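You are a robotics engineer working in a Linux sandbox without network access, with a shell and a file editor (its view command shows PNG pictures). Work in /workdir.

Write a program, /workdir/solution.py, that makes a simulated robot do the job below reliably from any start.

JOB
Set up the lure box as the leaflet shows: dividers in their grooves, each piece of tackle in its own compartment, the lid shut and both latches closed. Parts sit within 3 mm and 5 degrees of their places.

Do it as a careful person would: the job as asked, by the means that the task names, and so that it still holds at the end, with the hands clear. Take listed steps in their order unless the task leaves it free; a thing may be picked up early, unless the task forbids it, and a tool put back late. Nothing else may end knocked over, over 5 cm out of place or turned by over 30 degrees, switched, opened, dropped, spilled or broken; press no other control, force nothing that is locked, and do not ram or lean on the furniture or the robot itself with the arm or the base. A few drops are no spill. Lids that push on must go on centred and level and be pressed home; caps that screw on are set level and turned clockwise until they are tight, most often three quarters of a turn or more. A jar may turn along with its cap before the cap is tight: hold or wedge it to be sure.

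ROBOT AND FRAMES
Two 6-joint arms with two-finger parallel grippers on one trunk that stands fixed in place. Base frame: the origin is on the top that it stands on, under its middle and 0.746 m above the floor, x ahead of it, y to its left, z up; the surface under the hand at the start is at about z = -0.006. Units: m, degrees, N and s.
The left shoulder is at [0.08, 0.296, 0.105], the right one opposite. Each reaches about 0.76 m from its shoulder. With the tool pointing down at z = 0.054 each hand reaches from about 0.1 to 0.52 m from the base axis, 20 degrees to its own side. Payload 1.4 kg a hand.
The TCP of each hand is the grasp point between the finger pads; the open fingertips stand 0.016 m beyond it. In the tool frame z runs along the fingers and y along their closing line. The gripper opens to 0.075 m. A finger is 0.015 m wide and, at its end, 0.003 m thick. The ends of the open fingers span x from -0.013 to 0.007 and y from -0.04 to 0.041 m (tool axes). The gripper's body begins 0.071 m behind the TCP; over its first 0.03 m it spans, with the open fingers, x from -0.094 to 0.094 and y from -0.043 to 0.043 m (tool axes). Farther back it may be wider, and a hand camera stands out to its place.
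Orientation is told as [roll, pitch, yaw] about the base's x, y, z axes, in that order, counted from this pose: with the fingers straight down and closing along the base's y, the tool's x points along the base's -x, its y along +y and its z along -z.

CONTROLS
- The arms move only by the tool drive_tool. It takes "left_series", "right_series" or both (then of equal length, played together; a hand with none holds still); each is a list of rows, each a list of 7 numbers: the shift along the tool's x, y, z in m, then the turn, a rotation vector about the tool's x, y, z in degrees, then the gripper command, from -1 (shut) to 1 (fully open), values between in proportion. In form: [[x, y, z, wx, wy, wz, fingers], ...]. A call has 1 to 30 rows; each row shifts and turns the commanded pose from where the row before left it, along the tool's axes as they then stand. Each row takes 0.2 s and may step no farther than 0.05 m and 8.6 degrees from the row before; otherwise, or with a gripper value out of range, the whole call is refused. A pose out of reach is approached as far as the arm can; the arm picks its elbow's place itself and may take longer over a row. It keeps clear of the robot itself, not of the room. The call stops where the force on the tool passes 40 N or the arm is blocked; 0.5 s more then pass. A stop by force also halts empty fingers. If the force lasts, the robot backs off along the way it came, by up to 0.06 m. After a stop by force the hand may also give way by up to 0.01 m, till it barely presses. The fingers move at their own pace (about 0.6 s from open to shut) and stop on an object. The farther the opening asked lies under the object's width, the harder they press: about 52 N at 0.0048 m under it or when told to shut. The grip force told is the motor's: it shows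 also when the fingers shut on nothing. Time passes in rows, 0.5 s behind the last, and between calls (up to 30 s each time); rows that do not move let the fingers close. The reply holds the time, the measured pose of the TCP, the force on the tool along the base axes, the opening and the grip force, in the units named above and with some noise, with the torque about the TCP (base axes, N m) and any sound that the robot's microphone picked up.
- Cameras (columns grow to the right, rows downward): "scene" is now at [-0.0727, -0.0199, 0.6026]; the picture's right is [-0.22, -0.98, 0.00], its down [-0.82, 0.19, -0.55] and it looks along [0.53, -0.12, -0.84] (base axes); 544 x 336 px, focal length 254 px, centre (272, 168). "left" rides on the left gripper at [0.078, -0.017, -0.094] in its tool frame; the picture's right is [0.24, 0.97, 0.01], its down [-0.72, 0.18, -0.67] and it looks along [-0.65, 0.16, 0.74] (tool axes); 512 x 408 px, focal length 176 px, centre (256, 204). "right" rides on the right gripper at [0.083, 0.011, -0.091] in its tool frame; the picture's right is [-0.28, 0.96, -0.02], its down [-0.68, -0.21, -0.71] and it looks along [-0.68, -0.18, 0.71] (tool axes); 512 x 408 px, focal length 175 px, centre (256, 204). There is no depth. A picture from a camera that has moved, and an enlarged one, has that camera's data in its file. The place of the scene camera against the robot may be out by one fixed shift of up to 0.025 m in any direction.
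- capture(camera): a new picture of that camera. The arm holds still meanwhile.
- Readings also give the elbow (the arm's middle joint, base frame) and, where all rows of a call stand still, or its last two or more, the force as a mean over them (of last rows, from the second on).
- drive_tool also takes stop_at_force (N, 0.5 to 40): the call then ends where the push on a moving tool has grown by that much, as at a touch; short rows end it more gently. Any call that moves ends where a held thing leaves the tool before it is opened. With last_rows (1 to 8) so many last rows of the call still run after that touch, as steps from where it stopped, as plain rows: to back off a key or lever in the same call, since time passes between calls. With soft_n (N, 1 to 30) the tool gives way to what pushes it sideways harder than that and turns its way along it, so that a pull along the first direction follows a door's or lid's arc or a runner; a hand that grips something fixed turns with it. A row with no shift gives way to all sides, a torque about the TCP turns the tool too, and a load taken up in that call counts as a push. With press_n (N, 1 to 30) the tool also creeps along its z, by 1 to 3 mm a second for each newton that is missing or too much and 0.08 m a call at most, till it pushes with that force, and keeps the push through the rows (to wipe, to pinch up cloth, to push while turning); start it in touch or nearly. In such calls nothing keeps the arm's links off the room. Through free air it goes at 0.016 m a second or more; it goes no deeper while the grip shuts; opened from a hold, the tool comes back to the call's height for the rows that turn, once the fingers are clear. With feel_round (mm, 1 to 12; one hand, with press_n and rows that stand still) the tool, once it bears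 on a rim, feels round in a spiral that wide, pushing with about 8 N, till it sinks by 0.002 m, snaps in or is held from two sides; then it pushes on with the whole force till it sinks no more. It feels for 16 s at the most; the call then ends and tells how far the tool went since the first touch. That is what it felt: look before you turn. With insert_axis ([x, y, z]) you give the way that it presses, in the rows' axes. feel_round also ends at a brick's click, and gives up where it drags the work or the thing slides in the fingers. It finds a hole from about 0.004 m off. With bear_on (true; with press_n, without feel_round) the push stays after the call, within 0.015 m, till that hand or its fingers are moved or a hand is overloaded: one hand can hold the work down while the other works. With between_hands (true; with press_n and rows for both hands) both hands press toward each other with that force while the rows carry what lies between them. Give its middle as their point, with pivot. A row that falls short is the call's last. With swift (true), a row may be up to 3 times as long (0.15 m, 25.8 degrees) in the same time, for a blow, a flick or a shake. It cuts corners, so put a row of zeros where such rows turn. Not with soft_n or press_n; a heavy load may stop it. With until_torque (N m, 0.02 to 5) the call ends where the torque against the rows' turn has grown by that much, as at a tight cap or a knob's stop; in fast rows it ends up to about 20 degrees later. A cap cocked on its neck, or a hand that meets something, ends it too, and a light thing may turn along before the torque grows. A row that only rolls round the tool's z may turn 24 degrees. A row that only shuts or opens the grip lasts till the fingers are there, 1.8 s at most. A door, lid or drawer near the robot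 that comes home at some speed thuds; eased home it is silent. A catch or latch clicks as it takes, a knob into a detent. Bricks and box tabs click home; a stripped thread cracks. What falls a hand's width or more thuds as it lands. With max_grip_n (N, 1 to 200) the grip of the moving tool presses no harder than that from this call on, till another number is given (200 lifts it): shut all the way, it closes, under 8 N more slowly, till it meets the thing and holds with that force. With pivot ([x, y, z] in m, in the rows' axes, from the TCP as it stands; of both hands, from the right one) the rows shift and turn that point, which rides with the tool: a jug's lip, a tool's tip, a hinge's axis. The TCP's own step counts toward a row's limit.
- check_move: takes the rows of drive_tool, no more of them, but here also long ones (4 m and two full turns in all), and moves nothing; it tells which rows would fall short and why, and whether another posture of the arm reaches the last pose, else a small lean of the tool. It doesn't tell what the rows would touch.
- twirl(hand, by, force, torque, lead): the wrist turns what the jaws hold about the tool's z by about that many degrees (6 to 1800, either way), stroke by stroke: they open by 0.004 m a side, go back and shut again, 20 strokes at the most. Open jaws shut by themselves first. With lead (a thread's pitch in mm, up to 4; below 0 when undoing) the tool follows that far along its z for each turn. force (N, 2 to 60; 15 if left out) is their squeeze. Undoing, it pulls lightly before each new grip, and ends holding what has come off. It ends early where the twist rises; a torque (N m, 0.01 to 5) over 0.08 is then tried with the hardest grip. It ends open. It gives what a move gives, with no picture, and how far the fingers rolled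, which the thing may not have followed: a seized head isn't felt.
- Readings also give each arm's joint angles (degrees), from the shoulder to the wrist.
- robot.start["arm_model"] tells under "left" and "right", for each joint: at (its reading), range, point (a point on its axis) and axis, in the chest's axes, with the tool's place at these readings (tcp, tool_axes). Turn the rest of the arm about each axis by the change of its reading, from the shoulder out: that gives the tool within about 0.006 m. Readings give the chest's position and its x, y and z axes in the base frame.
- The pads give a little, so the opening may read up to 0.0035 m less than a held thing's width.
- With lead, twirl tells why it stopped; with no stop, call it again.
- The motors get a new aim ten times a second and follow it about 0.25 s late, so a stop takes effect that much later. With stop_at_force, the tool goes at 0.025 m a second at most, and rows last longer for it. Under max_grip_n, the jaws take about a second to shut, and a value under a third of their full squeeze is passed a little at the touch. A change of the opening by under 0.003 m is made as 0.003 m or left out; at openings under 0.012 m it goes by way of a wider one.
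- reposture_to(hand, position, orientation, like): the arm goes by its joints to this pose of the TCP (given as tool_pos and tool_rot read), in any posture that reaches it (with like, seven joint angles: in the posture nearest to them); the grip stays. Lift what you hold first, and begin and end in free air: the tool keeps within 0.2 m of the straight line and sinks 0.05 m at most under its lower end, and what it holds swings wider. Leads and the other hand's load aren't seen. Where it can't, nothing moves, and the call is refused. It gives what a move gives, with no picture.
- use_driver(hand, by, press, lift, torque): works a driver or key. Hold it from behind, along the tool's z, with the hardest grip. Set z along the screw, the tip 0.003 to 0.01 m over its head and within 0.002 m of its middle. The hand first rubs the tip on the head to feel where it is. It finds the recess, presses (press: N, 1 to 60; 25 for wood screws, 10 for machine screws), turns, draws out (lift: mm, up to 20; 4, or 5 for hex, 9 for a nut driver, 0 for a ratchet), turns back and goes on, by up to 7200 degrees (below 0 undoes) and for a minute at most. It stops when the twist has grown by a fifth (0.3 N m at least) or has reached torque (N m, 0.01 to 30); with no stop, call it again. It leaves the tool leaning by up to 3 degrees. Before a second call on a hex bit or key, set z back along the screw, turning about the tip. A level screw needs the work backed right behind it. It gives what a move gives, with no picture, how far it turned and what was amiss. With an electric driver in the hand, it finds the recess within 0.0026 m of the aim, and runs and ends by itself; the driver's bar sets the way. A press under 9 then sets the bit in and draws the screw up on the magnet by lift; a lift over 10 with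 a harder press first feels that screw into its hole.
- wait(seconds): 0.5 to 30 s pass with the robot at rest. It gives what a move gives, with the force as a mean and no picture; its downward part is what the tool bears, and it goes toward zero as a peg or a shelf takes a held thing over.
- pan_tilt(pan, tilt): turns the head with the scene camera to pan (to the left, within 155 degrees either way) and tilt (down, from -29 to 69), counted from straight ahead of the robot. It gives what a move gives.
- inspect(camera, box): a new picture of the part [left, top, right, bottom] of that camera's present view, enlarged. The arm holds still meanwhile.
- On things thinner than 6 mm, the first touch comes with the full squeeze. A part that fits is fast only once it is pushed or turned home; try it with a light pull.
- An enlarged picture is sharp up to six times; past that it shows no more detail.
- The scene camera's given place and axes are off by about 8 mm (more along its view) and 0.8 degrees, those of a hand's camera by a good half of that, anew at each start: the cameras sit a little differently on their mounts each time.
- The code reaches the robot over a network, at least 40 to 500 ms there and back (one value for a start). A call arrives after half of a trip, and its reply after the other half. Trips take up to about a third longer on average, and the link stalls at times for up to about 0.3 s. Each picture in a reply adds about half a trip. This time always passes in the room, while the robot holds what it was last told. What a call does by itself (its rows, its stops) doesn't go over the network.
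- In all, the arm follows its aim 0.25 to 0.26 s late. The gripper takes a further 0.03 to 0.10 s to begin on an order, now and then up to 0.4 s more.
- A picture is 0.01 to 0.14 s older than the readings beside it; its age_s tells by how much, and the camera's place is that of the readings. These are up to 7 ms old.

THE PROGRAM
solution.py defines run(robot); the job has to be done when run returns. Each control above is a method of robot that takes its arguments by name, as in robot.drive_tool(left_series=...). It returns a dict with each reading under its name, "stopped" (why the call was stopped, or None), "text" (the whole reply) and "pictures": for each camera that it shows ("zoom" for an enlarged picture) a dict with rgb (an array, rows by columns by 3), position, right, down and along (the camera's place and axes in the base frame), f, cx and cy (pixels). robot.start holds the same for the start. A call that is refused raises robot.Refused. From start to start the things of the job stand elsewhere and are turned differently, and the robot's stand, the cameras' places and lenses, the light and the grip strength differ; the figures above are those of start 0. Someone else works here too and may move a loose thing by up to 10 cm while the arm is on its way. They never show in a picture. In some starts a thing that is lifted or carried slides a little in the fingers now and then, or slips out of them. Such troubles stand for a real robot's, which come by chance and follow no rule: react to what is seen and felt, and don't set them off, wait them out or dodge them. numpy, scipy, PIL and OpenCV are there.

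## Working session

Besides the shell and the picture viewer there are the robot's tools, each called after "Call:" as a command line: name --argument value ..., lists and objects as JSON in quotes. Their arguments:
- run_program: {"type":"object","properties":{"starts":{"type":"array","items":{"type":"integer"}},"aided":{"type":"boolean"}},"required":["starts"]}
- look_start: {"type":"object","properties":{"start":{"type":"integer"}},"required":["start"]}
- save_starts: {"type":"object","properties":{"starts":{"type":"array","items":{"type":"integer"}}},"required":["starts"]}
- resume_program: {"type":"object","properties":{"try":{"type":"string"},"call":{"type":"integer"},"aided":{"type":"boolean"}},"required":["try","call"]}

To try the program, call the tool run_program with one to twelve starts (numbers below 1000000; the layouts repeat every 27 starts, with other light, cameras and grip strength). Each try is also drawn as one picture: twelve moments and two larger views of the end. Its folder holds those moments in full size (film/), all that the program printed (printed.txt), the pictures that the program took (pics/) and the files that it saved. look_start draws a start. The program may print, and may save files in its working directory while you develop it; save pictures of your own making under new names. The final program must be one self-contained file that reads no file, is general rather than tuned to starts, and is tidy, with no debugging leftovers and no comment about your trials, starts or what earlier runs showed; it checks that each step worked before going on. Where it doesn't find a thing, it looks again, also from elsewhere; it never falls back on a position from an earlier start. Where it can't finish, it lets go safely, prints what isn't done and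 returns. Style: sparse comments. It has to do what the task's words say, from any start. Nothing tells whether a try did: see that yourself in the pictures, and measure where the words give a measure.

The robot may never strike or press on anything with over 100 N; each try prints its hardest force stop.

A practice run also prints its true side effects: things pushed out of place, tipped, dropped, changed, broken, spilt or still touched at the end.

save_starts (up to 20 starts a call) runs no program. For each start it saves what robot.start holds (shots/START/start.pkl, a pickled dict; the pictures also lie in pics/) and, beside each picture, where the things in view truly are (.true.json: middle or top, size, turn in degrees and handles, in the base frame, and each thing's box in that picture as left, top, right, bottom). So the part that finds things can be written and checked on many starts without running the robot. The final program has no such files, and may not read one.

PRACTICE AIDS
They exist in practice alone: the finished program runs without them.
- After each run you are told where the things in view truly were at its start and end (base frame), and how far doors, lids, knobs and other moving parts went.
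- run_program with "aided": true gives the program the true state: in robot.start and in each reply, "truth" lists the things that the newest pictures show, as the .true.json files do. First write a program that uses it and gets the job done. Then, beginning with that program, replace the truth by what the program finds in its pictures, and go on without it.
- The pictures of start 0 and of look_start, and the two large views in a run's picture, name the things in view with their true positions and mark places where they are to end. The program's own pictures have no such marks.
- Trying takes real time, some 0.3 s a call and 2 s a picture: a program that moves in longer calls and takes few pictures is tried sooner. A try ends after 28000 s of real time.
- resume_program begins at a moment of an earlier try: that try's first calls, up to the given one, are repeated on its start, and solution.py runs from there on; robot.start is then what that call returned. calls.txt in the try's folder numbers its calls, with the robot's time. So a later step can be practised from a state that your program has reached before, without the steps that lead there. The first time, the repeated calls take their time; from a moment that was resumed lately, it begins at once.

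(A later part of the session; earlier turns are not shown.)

Call:
run_program --starts '[427,428,429,430,431,432,434,435,436]'

```text
start 427: the program ran to its end; ended at 869 s after 345 calls; force stops 0; side effects: tb divider3 is still touched; picture: runs/046_start427/film.png
truly, at the start (base frame, m): lure box middle [0.263, -0.281, 0.014], turned -178.0 degrees; divider middle [0.151, -0.514, 0.017], turned -95.0 degrees; divider middle [0.148, -0.548, 0.017], turned -95.0 degrees; divider middle [0.146, -0.582, 0.017], turned -95.0 degrees; divider middle [0.143, -0.616, 0.017], turned -95.0 degrees; divider middle [0.14, -0.65, 0.017], turned -95.0 degrees; divider middle [0.137, -0.684, 0.017], turned -95.0 degrees; round bobber middle [0.419, -0.395, 0.009], turned 93.0 degrees; split shot tub middle [0.459, -0.322, 0.006], turned -150.0 degrees; round bobber middle [0.359, -0.674, 0.009], turned -2.0 degrees; swivel tub middle [0.4, -0.456, 0.006], turned -127.0 degrees; leader spool middle [0.415, 0.024, 0.001], turned -170.0 degrees; small crankbait middle [0.308, -0.007, 0.001], turned -41.0 degrees; small crankbait middle [0.436, -0.133, 0.001], turned 79.0 degrees; small crankbait middle [0.225, -0.094, 0.001], turned -36.0 degrees; lead weight middle [0.369, 0.275, 0.003], turned -41.0 degrees
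truly, at the end (base frame, m): lure box middle [0.262, -0.28, 0.014], turned -178.0 degrees; divider middle [0.304, -0.24, 0.015], turned 2.0 degrees; divider middle [0.348, -0.238, 0.015], turned 2.0 degrees; divider middle [-0.148, -0.589, 0.359], turned -126.0 degrees; divider middle [0.14, -0.64, 0.017], turned -95.0 degrees; divider middle [0.137, -0.674, 0.017], turned -95.0 degrees; divider middle [0.134, -0.708, 0.017], turned -95.0 degrees; round bobber middle [0.419, -0.395, 0.009], turned 93.0 degrees; split shot tub middle [0.459, -0.322, 0.006], turned -150.0 degrees; swivel tub middle [0.4, -0.456, 0.006], turned -127.0 degrees; leader spool middle [0.415, 0.024, 0.001], turned -170.0 degrees; small crankbait middle [0.308, -0.007, 0.001], turned -41.0 degrees; small crankbait middle [0.436, -0.133, 0.001], turned 79.0 degrees; small crankbait middle [0.225, -0.094, 0.001], turned -36.0 degrees; pine post middle [-0.325, -0.712, 0.009], turned -178.0 degrees; brass rattle middle [0.323, 0.32, 0.003], turned -66.0 degrees
truly, parts that move: right lure box latch turns from 0 (shut) to 70 (open) degrees: 70 at the start, 70 to 70 on the way, 70 at the end; left lure box latch turns from 0 (shut) to 70 (open) degrees: 70 at the start, 70 to 70 on the way, 70 at the end; lure box lid turns from 0 (shut) to 130 (open) degrees: 130 at the start, 130 to 130 on the way, 130 at the end
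Could not fit divider 3: the rack is not where it was.
Not done: fit divider 3; fit divider 4; fit divider 5; fit divider 6; check the dividers; stow the red bobber; stow the split shot tub; stow the yellow bobber; stow the swivel tub; stow the leader spool; stow the orange crankbait; stow the blue crankbait; stow the white crankbait; put the box back; put the divider block back; check the filled box; put the box back; put the divider block back; shut the lid; close the left latch; close the right latch.
END 1425 567 375

start 428: the program ran to its end; ended at 1105 s after 726 calls; force stops 0; side effects: none; picture: runs/046_start428/film.png
truly, at the start (base frame, m): lure box middle [0.368, -0.226, 0.019], turned -53.0 degrees; divider middle [0.408, -0.439, 0.022], turned -49.0 degrees; divider middle [0.43, -0.465, 0.022], turned -49.0 degrees; divider middle [0.452, -0.491, 0.022], turned -49.0 degrees; divider middle [0.474, -0.516, 0.022], turned -49.0 degrees; divider middle [0.497, -0.542, 0.022], turned -49.0 degrees; divider middle [0.519, -0.568, 0.022], turned -49.0 degrees; round bobber middle [0.536, -0.616, 0.013], turned 16.0 degrees; split shot tub middle [0.526, -0.396, 0.01], turned -146.0 degrees; round bobber middle [0.63, -0.493, 0.013], turned 139.0 degrees; swivel tub middle [0.584, -0.36, 0.01], turned 9.0 degrees; leader spool middle [0.208, -0.322, 0.005], turned -61.0 degrees; small crankbait middle [0.185, -0.125, 0.005], turned 159.0 degrees; small crankbait middle [0.222, -0.404, 0.005], turned -137.0 degrees; small crankbait middle [0.234, 0.023, 0.005], turned 130.0 degrees; right lure box latch middle [0.332, -0.348, 0.024], turned to 70.0 degrees (shut 0.0, open 70.0)
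truly, at the end (base frame, m): lure box middle [0.37, -0.225, 0.019], turned -53.0 degrees; divider middle [0.313, -0.213, 0.02], turned -54.0 degrees; divider middle [0.287, -0.177, 0.02], turned -54.0 degrees; divider middle [0.34, -0.248, 0.02], turned 126.0 degrees; divider middle [0.366, -0.283, 0.02], turned 127.0 degrees; divider middle [0.381, -0.163, 0.02], turned -53.0 degrees; divider middle [0.433, -0.233, 0.02], turned -54.0 degrees; round bobber middle [0.273, -0.161, 0.017], turned 142.0 degrees; split shot tub middle [0.301, -0.196, 0.014], turned 160.0 degrees; round bobber middle [0.327, -0.229, 0.017], turned 115.0 degrees; swivel tub middle [0.353, -0.264, 0.014], turned -74.0 degrees; leader spool middle [0.394, -0.318, 0.009], turned -68.0 degrees; small crankbait middle [0.353, -0.129, 0.009], turned -52.0 degrees; small crankbait middle [0.405, -0.2, 0.009], turned -52.0 degrees; small crankbait middle [0.458, -0.27, 0.009], turned -53.0 degrees
truly, parts that move: right lure box latch turns from 0 (shut) to 70 (open) degrees: 70 at the start, -0 to 70 on the way, -0 at the end; left lure box latch turns from 0 (shut) to 70 (open) degrees: 70 at the start, -0 to 70 on the way, -0 at the end; lure box lid turns from 0 (shut) to 130 (open) degrees: 130 at the start, 88.7 to 130 on the way, 88.7 at the end
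END 1211 157 352

start 429: the program ran to its end; ended at 1158 s after 715 calls; force stops 0; side effects: none; picture: runs/046_start429/film.png
truly, at the start (base frame, m): lure box middle [0.26, -0.105, 0.013], turned -34.0 degrees; divider middle [0.186, -0.335, 0.016], turned -36.0 degrees; divider middle [0.214, -0.354, 0.016], turned -36.0 degrees; divider middle [0.232, -0.384, 0.016], turned -35.0 degrees; divider middle [0.269, -0.394, 0.016], turned -36.0 degrees; divider middle [0.29, -0.421, 0.016], turned -37.0 degrees; divider middle [0.324, -0.434, 0.016], turned -36.0 degrees; round bobber middle [0.5, -0.366, 0.008], turned 22.0 degrees; split shot tub middle [0.029, -0.131, 0.005], turned 86.0 degrees; round bobber middle [0.464, -0.137, 0.008], turned 154.0 degrees; swivel tub middle [0.398, -0.327, 0.005], turned 63.0 degrees; leader spool middle [0.504, -0.25, 0.0], turned -100.0 degrees; small crankbait middle [0.191, 0.209, 0.0], turned 114.0 degrees; small crankbait middle [0.166, 0.109, 0.0], turned 63.0 degrees; small crankbait middle [0.155, -0.216, 0.0], turned -26.0 degrees; right lure box latch middle [0.265, -0.232, 0.019], turned to 70.0 degrees (shut 0.0, open 70.0)
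truly, at the end (base frame, m): lure box middle [0.287, -0.102, 0.013], turned -20.0 degrees; divider middle [0.344, -0.075, 0.014], turned -20.0 degrees; divider middle [0.274, -0.138, 0.014], turned 160.0 degrees; divider middle [0.191, -0.108, 0.014], turned -20.0 degrees; divider middle [0.233, -0.123, 0.014], turned 160.0 degrees; divider middle [0.261, -0.044, 0.014], turned 160.0 degrees; divider middle [0.315, -0.153, 0.014], turned 160.0 degrees; round bobber middle [0.169, -0.1, 0.012], turned -178.0 degrees; split shot tub middle [0.211, -0.116, 0.009], turned -84.0 degrees; round bobber middle [0.254, -0.131, 0.012], turned -75.0 degrees; swivel tub middle [0.293, -0.145, 0.009], turned 43.0 degrees; leader spool middle [0.36, -0.168, 0.004], turned -135.0 degrees; small crankbait middle [0.217, -0.032, 0.004], turned -21.0 degrees; small crankbait middle [0.301, -0.062, 0.004], turned -19.0 degrees; small crankbait middle [0.386, -0.092, 0.004], turned -18.0 degrees; pine post middle [-0.067, -0.89, 0.008], turned -128.0 degrees
truly, parts that move: right lure box latch turns from 0 (shut) to 70 (open) degrees: 70 at the start, -0 to 70 on the way, -0 at the end; lure box lid turns from 0 (shut) to 130 (open) degrees: 130 at the start, 93.6 to 130 on the way, 93.6 at the end; left lure box latch turns from 0 (shut) to 70 (open) degrees: 70 at the start, -0 to 70 on the way, -0 at the end
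END 1407 245 333

start 430: the program ran to its end; ended at 1695 s after 882 calls; force stops 0; side effects: none; picture: runs/046_start430/film.png
truly, at the start (base frame, m): lure box middle [0.231, -0.065, 0.02], turned -59.0 degrees; divider middle [0.294, -0.243, 0.023], turned -55.0 degrees; divider middle [0.314, -0.271, 0.023], turned -55.0 degrees; divider middle [0.333, -0.299, 0.023], turned -55.0 degrees; divider middle [0.352, -0.327, 0.023], turned -55.0 degrees; divider middle [0.372, -0.355, 0.023], turned -55.0 degrees; divider middle [0.391, -0.383, 0.023], turned -55.0 degrees; round bobber middle [0.417, -0.213, 0.014], turned 137.0 degrees; split shot tub middle [0.141, -0.229, 0.011], turned 97.0 degrees; round bobber middle [0.325, -0.522, 0.014], turned -18.0 degrees; swivel tub middle [0.076, -0.152, 0.011], turned -110.0 degrees; leader spool middle [0.509, -0.406, 0.006], turned 12.0 degrees; small crankbait middle [0.292, 0.168, 0.006], turned 89.0 degrees; small crankbait middle [0.225, 0.277, 0.006], turned 66.0 degrees; small crankbait middle [0.144, 0.144, 0.006], turned 16.0 degrees; divider block middle [0.342, -0.312, 0.006], turned -55.0 degrees
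truly, at the end (base frame, m): lure box middle [0.231, -0.067, 0.02], turned -58.0 degrees; divider middle [0.247, -0.006, 0.021], turned -58.0 degrees; divider middle [0.222, -0.125, 0.021], turned -58.0 degrees; divider middle [0.153, -0.012, 0.021], turned -58.0 degrees; divider middle [0.293, -0.081, 0.021], turned -58.0 degrees; divider middle [0.199, -0.088, 0.021], turned -58.0 degrees; divider middle [0.176, -0.05, 0.021], turned -59.0 degrees; round bobber middle [0.14, 0.007, 0.018], turned -101.0 degrees; split shot tub middle [0.165, -0.031, 0.015], turned -141.0 degrees; round bobber middle [0.187, -0.068, 0.018], turned 105.0 degrees; swivel tub middle [0.21, -0.105, 0.015], turned -63.0 degrees; leader spool middle [0.246, -0.161, 0.01], turned -47.0 degrees; small crankbait middle [0.222, 0.03, 0.01], turned -59.0 degrees; small crankbait middle [0.268, -0.046, 0.01], turned -59.0 degrees; small crankbait middle [0.315, -0.119, 0.01], turned -58.0 degrees; pine post middle [-0.07, -0.77, 0.014], turned -158.0 degrees
truly, parts that move: lure box lid turns from 0 (shut) to 130 (open) degrees: 130 at the start, 90.8 to 130 on the way, 90.8 at the end; right lure box latch turns from 0 (shut) to 70 (open) degrees: 70 at the start, -0 to 70 on the way, -0 at the end; left lure box latch turns from 0 (shut) to 70 (open) degrees: 70 at the start, -0 to 70 on the way, -0 at the end
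END 1731 273 338

start 431: the program ran to its end; ended at 1205 s after 817 calls; force stops 0; side effects: none; picture: runs/046_start431/film.png
truly, at the start (base frame, m): lure box middle [0.343, -0.163, 0.016], turned -60.0 degrees; divider middle [0.424, -0.383, 0.019], turned -67.0 degrees; divider middle [0.437, -0.414, 0.019], turned -67.0 degrees; divider middle [0.451, -0.446, 0.019], turned -67.0 degrees; divider middle [0.464, -0.477, 0.019], turned -67.0 degrees; divider middle [0.478, -0.508, 0.019], turned -67.0 degrees; divider middle [0.491, -0.539, 0.019], turned -67.0 degrees; round bobber middle [0.133, -0.371, 0.011], turned -126.0 degrees; split shot tub middle [0.52, -0.324, 0.008], turned -77.0 degrees; round bobber middle [0.629, -0.436, 0.011], turned 57.0 degrees; swivel tub middle [0.55, -0.401, 0.008], turned -74.0 degrees; leader spool middle [0.626, -0.526, 0.003], turned 5.0 degrees; small crankbait middle [0.148, 0.004, 0.003], turned -73.0 degrees; small crankbait middle [0.243, -0.306, 0.003], turned -139.0 degrees; small crankbait middle [0.277, 0.099, 0.003], turned 117.0 degrees; right lure box latch middle [0.292, -0.279, 0.022], turned to 70.0 degrees (shut 0.0, open 70.0)
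truly, at the end (base frame, m): lure box middle [0.342, -0.163, 0.016], turned -59.0 degrees; divider middle [0.309, -0.183, 0.017], turned -59.0 degrees; divider middle [0.286, -0.145, 0.017], turned -59.0 degrees; divider middle [0.264, -0.107, 0.017], turned -59.0 degrees; divider middle [0.331, -0.22, 0.017], turned -59.0 degrees; divider middle [0.358, -0.103, 0.017], turned -59.0 degrees; divider middle [0.403, -0.179, 0.017], turned -59.0 degrees; round bobber middle [0.252, -0.088, 0.015], turned -157.0 degrees; split shot tub middle [0.275, -0.127, 0.012], turned 44.0 degrees; round bobber middle [0.297, -0.165, 0.015], turned -1.0 degrees; swivel tub middle [0.319, -0.203, 0.012], turned -133.0 degrees; leader spool middle [0.355, -0.259, 0.007], turned 82.0 degrees; small crankbait middle [0.336, -0.068, 0.007], turned -59.0 degrees; small crankbait middle [0.381, -0.143, 0.007], turned -61.0 degrees; small crankbait middle [0.424, -0.217, 0.007], turned -58.0 degrees
truly, parts that move: right lure box latch turns from 0 (shut) to 70 (open) degrees: 70 at the start, -0 to 70 on the way, -0 at the end; lure box lid turns from 0 (shut) to 130 (open) degrees: 130 at the start, 84.6 to 130 on the way, 84.6 at the end; left lure box latch turns from 0 (shut) to 70 (open) degrees: 70 at the start, -0 to 70 on the way, -0 at the end
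END 1324 148 381

start 432: the program ran to its end; ended at 1589 s after 1049 calls; force stops 0; side effects: none; picture: runs/046_start432/film.png
truly, at the start (base frame, m): lure box middle [0.358, -0.046, 0.017], turned 4.0 degrees; divider middle [0.463, -0.333, 0.02], turned -30.0 degrees; divider middle [0.492, -0.35, 0.02], turned -30.0 degrees; divider middle [0.522, -0.367, 0.02], turned -30.0 degrees; divider middle [0.551, -0.384, 0.02], turned -30.0 degrees; divider middle [0.581, -0.401, 0.02], turned -30.0 degrees; divider middle [0.621, -0.397, 0.02], turned -29.0 degrees; round bobber middle [0.33, -0.441, 0.011], turned -35.0 degrees; split shot tub middle [0.531, -0.217, 0.008], turned -176.0 degrees; round bobber middle [0.707, -0.245, 0.011], turned 85.0 degrees; swivel tub middle [0.627, -0.259, 0.008], turned 138.0 degrees; leader spool middle [0.226, -0.245, 0.003], turned -155.0 degrees; small crankbait middle [0.168, 0.064, 0.003], turned -3.0 degrees; small crankbait middle [0.096, 0.1, 0.003], turned -145.0 degrees; small crankbait middle [0.101, -0.046, 0.003], turned 1.0 degrees; lure box lid middle [0.348, 0.101, 0.106], turned to 130.0 degrees (shut 0.0, open 130.0)
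truly, at the end (base frame, m): lure box middle [0.356, -0.045, 0.017], turned 4.0 degrees; divider middle [0.271, -0.088, 0.018], turned 4.0 degrees; divider middle [0.314, -0.086, 0.018], turned -176.0 degrees; divider middle [0.358, -0.083, 0.018], turned -176.0 degrees; divider middle [0.403, -0.081, 0.018], turned 3.0 degrees; divider middle [0.309, -0.002, 0.018], turned 3.0 degrees; divider middle [0.398, 0.004, 0.018], turned 3.0 degrees; round bobber middle [0.247, -0.09, 0.015], turned -32.0 degrees; split shot tub middle [0.294, -0.087, 0.012], turned -172.0 degrees; round bobber middle [0.337, -0.085, 0.015], turned 88.0 degrees; swivel tub middle [0.381, -0.081, 0.012], turned 142.0 degrees; leader spool middle [0.447, -0.077, 0.007], turned 118.0 degrees; small crankbait middle [0.267, -0.007, 0.007], turned 4.0 degrees; small crankbait middle [0.353, -0.002, 0.007], turned 4.0 degrees; small crankbait middle [0.442, 0.003, 0.007], turned 2.0 degrees; lure box lid middle [0.356, -0.043, 0.041], turned to -0.0 degrees (shut 0.0, open 130.0)
truly, parts that move: lure box lid turns from 0 (shut) to 130 (open) degrees: 130 at the start, -0 to 130 on the way, -0 at the end; left lure box latch turns from 0 (shut) to 70 (open) degrees: 70 at the start, -0 to 70 on the way, -0 at the end; right lure box latch turns from 0 (shut) to 70 (open) degrees: 70 at the start, -0 to 70 on the way, -0 at the end
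END 1633 221 329

start 434: the program ran to its end; ended at 1027 s after 648 calls; force stops 0; side effects: none; picture: runs/046_start434/film.png
truly, at the start (base frame, m): lure box middle [0.319, -0.143, 0.022], turned -44.0 degrees; divider middle [0.421, -0.301, 0.025], turned -38.0 degrees; divider middle [0.448, -0.322, 0.025], turned -38.0 degrees; divider middle [0.475, -0.343, 0.025], turned -38.0 degrees; divider middle [0.501, -0.364, 0.025], turned -38.0 degrees; divider middle [0.528, -0.385, 0.025], turned -38.0 degrees; divider middle [0.554, -0.407, 0.025], turned -38.0 degrees; round bobber middle [0.327, -0.357, 0.016], turned 179.0 degrees; split shot tub middle [0.249, -0.25, 0.013], turned 87.0 degrees; round bobber middle [0.416, -0.532, 0.016], turned 133.0 degrees; swivel tub middle [0.114, -0.057, 0.013], turned -123.0 degrees; leader spool middle [0.53, -0.562, 0.008], turned -38.0 degrees; small crankbait middle [0.324, 0.048, 0.008], turned 139.0 degrees; small crankbait middle [0.14, 0.081, 0.008], turned -143.0 degrees; small crankbait middle [0.202, -0.329, 0.008], turned 24.0 degrees; lure box lid middle [0.422, -0.037, 0.11], turned to 130.0 degrees (shut 0.0, open 130.0)
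truly, at the end (base frame, m): lure box middle [0.319, -0.143, 0.022], turned -44.0 degrees; divider middle [0.229, -0.11, 0.023], turned -44.0 degrees; divider middle [0.261, -0.14, 0.023], turned -44.0 degrees; divider middle [0.292, -0.171, 0.023], turned -44.0 degrees; divider middle [0.324, -0.202, 0.023], turned -44.0 degrees; divider middle [0.319, -0.08, 0.023], turned -44.0 degrees; divider middle [0.382, -0.142, 0.023], turned -44.0 degrees; round bobber middle [0.213, -0.095, 0.02], turned -45.0 degrees; split shot tub middle [0.244, -0.126, 0.017], turned 72.0 degrees; round bobber middle [0.276, -0.156, 0.02], turned 90.0 degrees; swivel tub middle [0.308, -0.186, 0.017], turned 163.0 degrees; leader spool middle [0.356, -0.231, 0.012], turned 54.0 degrees; small crankbait middle [0.286, -0.052, 0.012], turned -43.0 degrees; small crankbait middle [0.349, -0.112, 0.012], turned -44.0 degrees; small crankbait middle [0.411, -0.173, 0.012], turned -45.0 degrees
truly, parts that move: lure box lid turns from 0 (shut) to 130 (open) degrees: 130 at the start, 84.6 to 130 on the way, 84.6 at the end; right lure box latch turns from 0 (shut) to 70 (open) degrees: 70 at the start, -0 to 70 on the way, -0 at the end; left lure box latch turns from 0 (shut) to 70 (open) degrees: 70 at the start, -0 to 70 on the way, -0 at the end
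END 1153 144 337

start 435: the program ran to its end; ended at 1187 s after 695 calls; force stops 0; side effects: none; picture: runs/046_start435/film.png
truly, at the start (base frame, m): lure box middle [0.283, -0.231, 0.018], turned -51.0 degrees; divider middle [0.448, -0.416, 0.021], turned -81.0 degrees; divider middle [0.453, -0.449, 0.021], turned -81.0 degrees; divider middle [0.458, -0.483, 0.021], turned -81.0 degrees; divider middle [0.464, -0.516, 0.021], turned -81.0 degrees; divider middle [0.469, -0.55, 0.021], turned -81.0 degrees; divider middle [0.474, -0.584, 0.021], turned -81.0 degrees; round bobber middle [0.392, -0.639, 0.012], turned -142.0 degrees; split shot tub middle [0.552, -0.3, 0.009], turned -69.0 degrees; round bobber middle [0.341, -0.504, 0.012], turned 103.0 degrees; swivel tub middle [0.536, -0.37, 0.009], turned -95.0 degrees; leader spool middle [0.205, -0.414, 0.004], turned -63.0 degrees; small crankbait middle [0.207, 0.116, 0.004], turned 14.0 degrees; small crankbait middle [-0.014, -0.222, 0.004], turned 146.0 degrees; small crankbait middle [0.097, -0.08, 0.004], turned -163.0 degrees; right lure box latch middle [0.25, -0.354, 0.023], turned to 70.0 degrees (shut 0.0, open 70.0)
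truly, at the end (base frame, m): lure box middle [0.324, -0.217, 0.018], turned -76.0 degrees; divider middle [0.266, -0.141, 0.019], turned -76.0 degrees; divider middle [0.277, -0.184, 0.019], turned -76.0 degrees; divider middle [0.298, -0.269, 0.019], turned -76.0 degrees; divider middle [0.288, -0.226, 0.019], turned -76.0 degrees; divider middle [0.357, -0.163, 0.019], turned -76.0 degrees; divider middle [0.379, -0.249, 0.019], turned -76.0 degrees; round bobber middle [0.261, -0.118, 0.016], turned -37.0 degrees; split shot tub middle [0.27, -0.16, 0.013], turned -145.0 degrees; round bobber middle [0.281, -0.202, 0.016], turned 28.0 degrees; swivel tub middle [0.293, -0.246, 0.013], turned -171.0 degrees; leader spool middle [0.308, -0.31, 0.008], turned -65.0 degrees; small crankbait middle [0.344, -0.119, 0.008], turned -76.0 degrees; small crankbait middle [0.32, -0.484, 0.006], turned 3.0 degrees; small crankbait middle [0.097, -0.08, 0.004], turned -163.0 degrees
truly, parts that move: right lure box latch turns from 0 (shut) to 70 (open) degrees: 70 at the start, 70 to 70 on the way, 70 at the end; lure box lid turns from 0 (shut) to 130 (open) degrees: 130 at the start, 130 to 130 on the way, 130 at the end; left lure box latch turns from 0 (shut) to 70 (open) degrees: 70 at the start, 70 to 70 on the way, 70 at the end
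Could not stow the blue crankbait: the blue crankbait is not where it was.
Not done: stow the blue crankbait; stow the white crankbait; put the box back; put the divider block back; check the filled box; put the box back; put the divider block back; shut the lid; close the left latch; close the right latch.
END 1226 144 309

start 436: the program ran to its end; ended at 1392 s after 680 calls; force stops 0; side effects: none; picture: runs/046_start436/film.png
truly, at the start (base frame, m): lure box middle [0.394, 0.042, 0.02], turned -27.0 degrees; divider middle [0.358, -0.245, 0.023], turned -54.0 degrees; divider middle [0.378, -0.272, 0.023], turned -54.0 degrees; divider middle [0.398, -0.3, 0.023], turned -54.0 degrees; divider middle [0.418, -0.327, 0.023], turned -54.0 degrees; divider middle [0.438, -0.355, 0.023], turned -54.0 degrees; divider middle [0.457, -0.382, 0.023], turned -54.0 degrees; round bobber middle [0.319, -0.346, 0.015], turned -24.0 degrees; split shot tub middle [0.136, -0.227, 0.012], turned -180.0 degrees; round bobber middle [0.496, -0.254, 0.015], turned -150.0 degrees; swivel tub middle [0.215, -0.042, 0.012], turned 88.0 degrees; leader spool middle [0.257, -0.131, 0.007], turned 5.0 degrees; small crankbait middle [0.137, -0.14, 0.007], turned -5.0 degrees; small crankbait middle [0.085, -0.041, 0.007], turned 26.0 degrees; small crankbait middle [0.159, 0.196, 0.007], turned -54.0 degrees; divider block middle [0.407, -0.313, 0.007], turned -54.0 degrees
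truly, at the end (base frame, m): lure box middle [0.396, 0.045, 0.02], turned -28.0 degrees; divider middle [0.378, 0.011, 0.021], turned -28.0 degrees; divider middle [0.456, 0.065, 0.021], turned -28.0 degrees; divider middle [0.339, 0.031, 0.021], turned -27.0 degrees; divider middle [0.417, -0.01, 0.021], turned -28.0 degrees; divider middle [0.3, 0.052, 0.021], turned -28.0 degrees; divider middle [0.377, 0.105, 0.021], turned -28.0 degrees; round bobber middle [0.279, 0.062, 0.019], turned 129.0 degrees; split shot tub middle [0.319, 0.041, 0.016], turned 167.0 degrees; round bobber middle [0.36, 0.022, 0.019], turned -178.0 degrees; swivel tub middle [0.396, 0.001, 0.016], turned 60.0 degrees; leader spool middle [0.457, -0.029, 0.011], turned 68.0 degrees; small crankbait middle [0.338, 0.124, 0.011], turned -28.0 degrees; small crankbait middle [0.415, 0.082, 0.011], turned -29.0 degrees; small crankbait middle [0.493, 0.043, 0.011], turned -29.0 degrees; lure box lid middle [0.397, 0.047, 0.045], turned to -0.0 degrees (shut 0.0, open 130.0)
truly, parts that move: lure box lid turns from 0 (shut) to 130 (open) degrees: 130 at the start, -0 to 130 on the way, -0 at the end; right lure box latch turns from 0 (shut) to 70 (open) degrees: 70 at the start, -0 to 70 on the way, -0 at the end; left lure box latch turns from 0 (shut) to 70 (open) degrees: 70 at the start, -0 to 70 on the way, -0 at the end
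END 1421 147 340
```

```bash
cd /workdir; grep -n "" runs/046_start427/out.txt | sed -n '1,140p' | cut -c1-230
```

```text
1:0 0 == raise the arms
2:2 9 == find the box and the parts
3:4 10 rough box 1.262
4:6 12 rough box 1.232
5:23 28 go right [-11. -26. 115.  79. -34.  19.] 2 None
6:26 32 go right [ -1.  43.  63.  75. -20.  95.] 2 None
7:30 40 go right [ 41. -18. 135.  76.  46. -35.] 15 None
8:34 47 go right [ 33.  11. 103.  72.   9.  71.] 12 None
9:37 50 go right [ 50. -34. 118.  82.  19.  81.] 2 None
10:40 56 go right [   4.  -22.  116.   73.   -1. -101.] 2 None
11:43 58 go right [ 26. -49. 117.  81.  22. -62.] 2 None
12:46 65 go right [  3.  25.  80.  74.  11. 110.] 2 None
13:48 65 cal [0.573 0.552 0.597 0.525 0.559 0.548 0.578 0.589]
14:48 65 found leader spool [ 0.411  0.027 -0.005] 0.000 0.996 0.570
15:48 65 found orange crankbait [ 0.309 -0.003 -0.005] -40.276 0.990 0.334
16:48 65 found red bobber [ 0.418 -0.392 -0.005] 0.000 0.760 0.310
17:48 65 found red bobber [ 0.418 -0.392 -0.005] 0.000 0.760 0.310
18:48 65 found red bobber [ 0.418 -0.392 -0.005] 0.000 0.760 0.310
19:48 65 found split shot tub [ 0.458 -0.319 -0.005] 0.000 0.980 0.711
20:48 65 found swivel tub [ 0.4   -0.453 -0.005] 0.000 0.969 0.589
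21:48 65 found blue crankbait [ 0.432 -0.128 -0.005] 81.195 1.000 0.371
22:48 65 found white crankbait [ 0.226 -0.091 -0.005] -35.336 1.150 0.355
23:48 65 rack [-0.085 -0.25  -0.005] -86.064 0.121 True 0.031
24:52 74 rack [ 0.455 -0.379 -0.005] -73.363 0.017 True 0.033
25:54 87 go right [-125.    0.   65.   75.    0.    0.] 18 None
26:60 89 rack [ 0.142 -0.545 -0.005] -94.809 0.474 True 0.009
27:60 89 rack [ 0.148 -0.478 -0.005] -94.698 0.447 True 0.010
28:74 112 go right [  7.  12. 102.  67.   7.  25.] 15 None
29:79 112 found yellow bobber [ 0.36  -0.673 -0.005] 0.000 0.424 0.533
30:81 115 == fit divider 1
31:81 115 plan divider 13.041 14.000 15.745
32:83 124 go right [-82.   0. 116.  64.   1. 102.] 12 None
33:84 124 rack [ 0.153 -0.48  -0.005] -94.182 0.391 False 0.187
34:84 124 take divider 13.041 right (0, 0, 0, 270) 13.041 moved [ 1.1 -9.9  0.   0.   0.   0.5] 
35:90 135 gripped None 0.001 1.400 [-0.1, 1.1, 0.6]
36:93 147 go right [  3.   5. 109.  67.  -0.  91.] 24 None
37:94 147 box right 0.562 0.561 [-0.2  0.1  0.   0.   0.  -0. ]
38:98 147 box scene 0.661 0.659 [ 0.4 -0.2 -0.   0.   0.  -0. ]
39:98 147 held 0.247 [ 0.4 -1.4  1.6 -0.7 -0.3 -0. ] 
40:100 153 hover [ 0.162 -0.027 43.634]
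41:101 155 down 0.031 None [0.76  0.616 7.383] [-0.2, -0.4, 8.8]
42:103 157 box right 0.566 0.567 [-0.6  0.1  0.   0.   0.  -0. ]
43:107 157 box scene 0.660 0.658 [ 0.4 -0.1 -0.   0.   0.   0.1]
44:107 157 held 0.245 [ 0.5 -1.2  1.2 -0.6 -0.3  0. ] 
45:111 165 hover [ 0.669  0.158 43.911]
46:112 167 down 0.031 None [ 1.915 -1.014  7.137] [0.0, -0.4, 8.2]
47:114 169 box right 0.554 0.555 [-0.3  0.1  0.   0.   0.  -0. ]
48:118 169 box scene 0.659 0.659 [ 0.1 -0.1 -0.   0.   0.   0. ]
49:118 169 held 0.250 [ 0.7 -2.4  1.  -0.8 -0.4 -0. ] 
50:122 176 hover [-0.764  0.417 44.428]
51:123 179 down 0.031 None [-0.305 -3.083  8.525] [2.3, -2.5, 10.2]
52:125 180 box right 0.569 0.568 [-0.4  0.1  0.   0.   0.  -0. ]
53:129 180 box scene 0.669 0.669 [ 0.4 -0.1 -0.   0.   0.   0. ]
54:129 180 held 0.566 [ -0.4 -15.7   0.4   0.2   0.2  -0.2] 
55:131 186 hover [ 0.04  -0.133 43.215]
56:132 188 down 0.031 None [-0.     0.292  0.023] [0.7, 1.1, 2.7]
57:133 189 down 0.014 None [0.193 0.263 0.253] [-0.4, 1.0, 2.6]
58:134 191 down 0.003 None [0.088 0.381 0.562] [0.3, 0.7, 2.7]
59:135 192 home [ 0.06   0.277 -1.09 ] [1.9, 0.3, 7.4]
60:136 194 set [0.3   0.477 0.202]
61:139 198 box right 0.579 0.579 [-0.1 -0.1 -0.   0.   0.   0.2]
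62:140 198 seat divider 0.682 [ 0.3  0.   0.  -0.1  0.  -0.3] 
63:140 198 == fit divider 2
64:140 198 plan divider 11.406 14.000 13.886
65:141 206 go right [-94.  -7. 128.  59. -19.  90.] 12 None
66:142 206 rack [ 0.154 -0.481 -0.005] -94.610 0.404 False 0.359
67:142 206 take divider 11.406 right (20, 0, 0, 270) 11.406 moved [ 1.2  1.2  0.   0.   0.  -0.4] 
68:146 216 gripped None 0.001 1.800 [-1.9, -2.2, 0.5]
69:148 225 go right [-10.  -1. 121.  66. -19.  77.] 16 None
70:149 225 box right 0.540 0.540 [ 0.1  0.1 -0.   0.   0.  -0. ]
71:153 225 box scene 0.664 0.667 [ 0.6 -0.3 -0.   0.   0.   0. ]
72:153 225 held 0.552 [ 0.4 -3.3  0.3 -0.3 -0.3 -0.2] 
73:156 230 hover [ 0.136 -0.127 44.033]
74:157 232 down 0.031 None [-0.321  0.316 -0.3  ] [0.2, 1.4, 2.4]
75:158 233 down 0.014 None [-0.497  0.312 -0.159] [-0.4, 0.4, 2.7]
76:159 235 down 0.003 None [-0.539  0.703  0.494] [-0.2, 2.2, 2.9]
77:160 237 home [-0.462  0.117 -1.119] [0.6, -1.3, 6.5]
78:161 239 set [ 0.178 -0.343  0.014]
79:164 242 box right 0.576 0.576 [-0.   0.1 -0.   0.   0.   0.1]
80:165 242 seat divider 0.670 [ 0.3 -0.3  0.3  0.1 -0.1  0.1] 
81:165 242 == fit divider 3
82:165 242 plan divider 1.957 14.000 -inf
83:167 252 go right [-125.    0.   65.   75.    0.    0.] 15 None
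84:173 253 found red bobber [ 0.419 -0.391 -0.005] 0.000 0.531 0.285
85:173 253 found red bobber [ 0.419 -0.391 -0.005] 0.000 0.531 0.285
86:173 253 found red bobber [ 0.419 -0.391 -0.005] 0.000 0.531 0.285
87:173 253 SLIDE rack 5.923 [ 51.8 -20.9   0.    0.    0.  -30. ] (20, 0, 0, 0) 7.419 []
88:174 272 go right [-79.  32.  83.  84.  -5.  15.] 2 None
89:175 272 rolled 0.431 0.069 -0.234 67.427
90:175 272 found yellow bobber [ 0.357 -0.656  0.005] -12.153 0.589 0.431
91:175 272 rack [ 0.154 -0.481 -0.005] -94.939 0.393 False 0.385
92:175 272 take rack 7.419 right (20, 0, 0, 0) 6.237 moved [-0.4 -0.8  0.   0.   0.  -0.3] 
93:176 280 gripped None inf 74.200 [0.0, -1.4, 11.9]
94:178 284 TROUBLE the fingers did not get hold of the rack
95:178 284 plan divider 1.613 14.000 -inf
96:179 288 go right [-125.    0.   65.   75.    0.    0.] 2 None
97:181 290 go right [-125.    0.   65.   75.    0.    0.] 2 None
98:187 291 found red bobber [ 0.419 -0.391 -0.005] 0.000 0.532 0.286
99:187 291 found red bobber [ 0.419 -0.391 -0.005] 0.000 0.533 0.286
100:187 291 found red bobber [ 0.419 -0.391 -0.005] 0.000 0.533 0.286
101:187 291 SLIDE rack 4.818 [ 52.  -20.6   0.    0.    0.  -30. ] (20, 0, 0, 0) 5.907 []
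102:188 320 go right [-79.  32.  83.  84.  -5.  16.] 2 None
103:189 320 rack [ 0.154 -0.481 -0.005] -95.118 0.442 False 0.381
104:189 320 take rack 5.907 right (20, 0, 0, 0) 6.266 moved [ 0.   0.1  0.   0.   0.  -0.2] 
105:190 327 gripped None inf 74.200 [-0.9, -0.1, 10.9]
106:192 330 TROUBLE the fingers did not get hold of the rack
107:192 330 plan divider 1.750 14.000 -inf
108:193 334 go right [-125.    0.   65.   75.    0.    0.] 2 None
109:195 337 go right [-125.    0.   65.   75.    0.    0.] 2 None
110:201 338 found red bobber [ 0.419 -0.391 -0.005] 0.000 0.531 0.286
111:201 338 found red bobber [ 0.419 -0.391 -0.005] 0.000 0.531 0.285
112:201 338 found red bobber [ 0.419 -0.391 -0.005] 0.000 0.531 0.285
113:201 338 SLIDE rack 3.097 [74.7  6.7  0.   0.   0.   0. ] (10, 0, 0, 0) 2.947 []
114:202 372 go right [-78.  24.  91.  75.  -2.  17.] 2 None
115:203 372 rack [ 0.155 -0.481 -0.005] -95.121 0.415 False 0.404
116:203 372 take rack 2.947 right (10, 0, 0, 0) 1.464 moved [ 0.5  0.2  0.   0.   0.  -0. ] 
117:204 379 gripped None inf 74.200 [0.3, -1.3, 8.4]
118:206 383 TROUBLE the fingers did not get hold of the rack
119:206 383 plan divider 2.301 14.000 -inf
120:208 388 go right [-125.    0.   65.   75.    0.    0.] 2 None
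121:210 390 go right [-125.    0.   65.   75.    0.    0.] 2 None
122:216 392 found red bobber [ 0.419 -0.391 -0.005] 0.000 0.530 0.284
123:216 392 found red bobber [ 0.419 -0.391 -0.005] 0.000 0.530 0.284
124:216 392 found red bobber [ 0.419 -0.391 -0.005] 0.000 0.530 0.284
125:216 392 SLIDE rack 2.799 [ 52.  -20.4   0.    0.    0.  -30. ] (20, 0, 0, 0) 3.876 []
126:217 426 go right [-79.  32.  83.  84.  -5.  16.] 2 None
127:218 426 rolled 0.544 0.136 -0.267 36.924
128:218 426 found yellow bobber [ 0.35  -0.659 -0.002] 3.158 0.589 0.544
129:218 426 rack [ 0.154 -0.481 -0.005] -95.315 0.450 False 0.386
130:218 426 take rack 3.876 right (20, 0, 0, 0) 6.277 moved [-0.3 -0.6  0.   0.   0.  -0.2] 
131:219 435 gripped None inf 74.200 [1.3, -1.3, 10.6]
132:221 438 TROUBLE the fingers did not get hold of the rack
133:221 438 plan divider 2.011 14.000 -inf
134:222 442 go right [-125.    0.   65.   75.    0.    0.] 2 None
135:224 445 go right [-125.    0.   65.   75.    0.    0.] 2 None
136:230 446 found red bobber [ 0.419 -0.391 -0.005] 0.000 0.526 0.280
137:230 446 found red bobber [ 0.419 -0.391 -0.005] 0.000 0.525 0.280
138:230 446 found red bobber [ 0.419 -0.391 -0.005] 0.000 0.525 0.280
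139:230 446 SLIDE rack 1.844 [ 52.1 -20.3   0.    0.    0.  -15. ] (20, 0, 0, 0) 1.821 []
140:231 481 go right [-78.  27.  90.  81.  -5.  17.] 2 None
```

```bash
cd /workdir && sed -n '290,432p' dev/p8_job.py
```

```text
            return
        scene.refresh(wide, but=thing)
        near = self.rig.close_up(wide, moved(T, thing.balls + [0, 0, 0, 0.02]))
        seen, quality = scene.fit_lying(thing, [near], T)
        log('sight', quality)
        if quality < thing.good and (scene.find_tackle(thing, [near], T[:3, 3], 0.04, quality) or
                                     scene.find_tackle(thing, [wide], T[:3, 3], 0.15, quality + 0.1)):
            return
        if quality > thing.fair:
            thing.T = scene.fit_depth(thing, near, seen, quality)
        else:
            self.locate([thing])
            raise Trouble('the %s is not where it was' % thing.name)

    def lift(self, thing, hold):
        G = grasp(thing, self.scene.where(thing), hold)
        self.held, self.hold, self.origin = thing, hold, self.scene.where(thing)
        thing.T = thing.seat = thing.slot = None
        hold.arm.glide(shifted(G, hold.out))
        self.keep(thing, hold.arm)

    def keep(self, thing, arm):
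        """Makes sure that the thing is still in the hand."""
        if arm.width < 0.0006:
            log('LOST', thing.name, arm.width, self.rig.reply['text'][-300:])
            self.held = None
            raise Trouble('the %s slipped from the fingers' % thing.name)

    def put_aside(self, thing, hold):
        """Sets the held thing down on the table, to be taken anew."""
        scene, boxed = self.scene, self.scene.in_box(self.origin)
        _, legs, stop = stopover(scene, thing, *self.ends(thing), scene.free_spots(self.overview)) if boxed else (0, [[hold]], self.origin)
        if legs:
            self.set_down(thing, legs[0][-1], stop)

    def recover(self, thing):
        """Looks for a thing that has got lost, in the box and then on the table. Returns whether it was found."""
        wide, scene, thing.seat = self.look_into_box(), self.scene, thing.place
        if thing in scene.tackle:
            thing.seat = inv(scene.B) @ scene.find_in_box(thing, self.rig.close_up(wide, self.box_outline(1), 4))
        if self.sight_seat(thing, wide) > thing.good:
            return True
        thing.seat, thing.done = None, False
        if thing in scene.tackle and not self.locate([thing]):
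            # It may have been taken for another piece.
            loose = [t for t in scene.tackle if t.seat is None]
            for t in loose:
                t.T = None
            self.locate([thing], [self.look_over()])
            self.locate(loose, [self.overview])
        return thing.T is not None

    def bring(self, thing, hold, T):
        """Carries the held thing to just above the pose T."""
        try:
            self.go(hold.arm, shifted(grasp(thing, T, hold), hold.out))
        finally:
            self.keep(thing, hold.arm)

    def sight_held(self, thing, hold, over_box):
        """Measures how the thing sits in the fingers, and the box if it is below. Returns False if the box has gone."""
        arm, G = hold.arm, grasp(thing, pose(), hold)
        before = arm.T @ self.offset @ inv(G)
        near, load = moved(before, thing.balls + [0, 0, 0, 0.015]), [thing.solid(before)]
        wide = self.rig.wide(arm.side)
        if over_box and not self.sight_box(wide, load):
            self.find_box()
            return False
        views = [self.rig.close_up(wide, near)]
        if over_box:
            views.append(self.rig.close_up(self.rig.wide('scene'), np.vstack([near[:, :3], self.box_outline()]), 2))
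            if not self.sight_box(views[1], load):
                views.pop()
        T, quality = self.scene.fit_held(thing, views, before, arm.T @ pose(PAD))
        log('held', quality, local(before, T), check(self, thing, T))
        if quality > thing.fair:
            self.offset = inv(arm.T) @ T @ G
        if thing in self.scene.tackle and abs(rotvec(self.offset[:3, :3])[1]) > rad(9):
            turned = min((hold._replace(tilt=tilt) for tilt in TILTS), key=lambda h: norm(gap(arm.T, grasp(thing, T, h))[3:]))
            if turned.tilt != hold.tilt:
                self.hold, self.offset = turned, inv(arm.T) @ grasp(thing, T, turned)
                raise Trouble('the %s has turned in the fingers' % thing.name)
        return True

    def sight_seat(self, thing, wide, within=0.0017):
        """Measures a thing in the box; looks at it that agree are averaged. Returns how well its outline fits."""
        scene, before = self.scene, self.scene.where(thing)
        near = self.rig.close_up(wide, moved(before, thing.balls + [0, 0, 0, 0.015]))
        if isinstance(thing, Divider):
            T, quality = scene.outline(thing, [near], before, [0.001, 0.0005, 0.002, 0.01, 0.01, 0.02])
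        else:
            T, quality = scene.fit_lying(thing, [near], before)
        log('seat', thing.name, quality, local(scene.B @ thing.place, T), check(self, thing, T))
        if quality > thing.fair:
            thing.looks = min(thing.looks, 2) * (apart(before, T) < 0.0045) + 1
            thing.seat = inv(scene.B) @ nudged(before, gap(before, T) / thing.looks)
            miss = gap(thing.place, thing.seat)
            thing.done = norm(miss[:2]) < within and miss[2] < 0.0025 and norm(miss[3:]) < rad(3)
        return quality

    def let_go(self, thing, hold):
        arm, self.held = hold.arm, None
        arm.set_fingers(thing.width + 0.007)
        arm.glide(shifted(arm.T, 0.8 * hold.out), rest=2)

    def tool_for(self, thing, hold, T):
        """The tool's pose that has the held thing at T."""
        return grasp(thing, T, hold) @ inv(self.offset)

    def set_down(self, thing, hold, T):
        self.bring(thing, hold, T)
        self.sight_held(thing, hold, False)
        arm, P, G = hold.arm, self.tool_for(thing, hold, T), grasp(thing, T, hold)
        q = arm.solve(P, 0)
        if q is None or min(grip_space(self.scene, thing, arm, False).gaps(q)) < 0.002:
            P = pose(apply(P, PAD) + 0.015 * norm(gap(P, G)[3:]) * UP, G[:3, :3]) @ pose(-PAD)
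        if arm.glide(shifted(P, 0.01 * UP), shifted(P, -0.0015 * UP), step=0.005, rest=3) or gap(P, arm.T)[2] > 0.007:
            arm.glide(shifted(P, hold.out))
            self.scene.avoided.append(drum(T, 0.01, 0, 0.01))
            raise Trouble('the %s does not come down onto the table' % thing.name)
        self.let_go(thing, hold)
        thing.T = T

    def lower(self, arm, P):
        """Comes down to just above the pose P. Returns whether nothing was in the way."""
        arm.settle(shifted(P, 0.044 * UP), 0.0006, 6)
        log('hover', gap(P, arm.T)[:3] @ self.scene.B[:3, :3] * 1000)
        for height, step in ((0.031, 0.004), (0.014, 0.006), (0.003, 0.004)):
            goal = shifted(P, height * UP)
            stopped = arm.glide(goal, step=step)
            log('down', height, stopped, gap(goal, arm.T)[:3] @ self.scene.B[:3, :3] * 1000, self.rig.reply[arm.side + '_wrist_force'])
            if not stopped and 0.003 < gap(goal, arm.T)[2] < 0.006:
                arm.settle(goal, 0.002, 1)
            if stopped or gap(goal, arm.T)[2] > 0.0035:
                return False
        return True

    def leave(self, thing, hold, P):
        """Sets the thing on the box's floor at the tool pose P, lets go and checks how it sits."""
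        arm = hold.arm
        if isinstance(thing, Divider):
            for depth in (0.006, 0.012, 0.02):
                stopped = arm.glide(shifted(P, -depth * UP), step=0.004)
```

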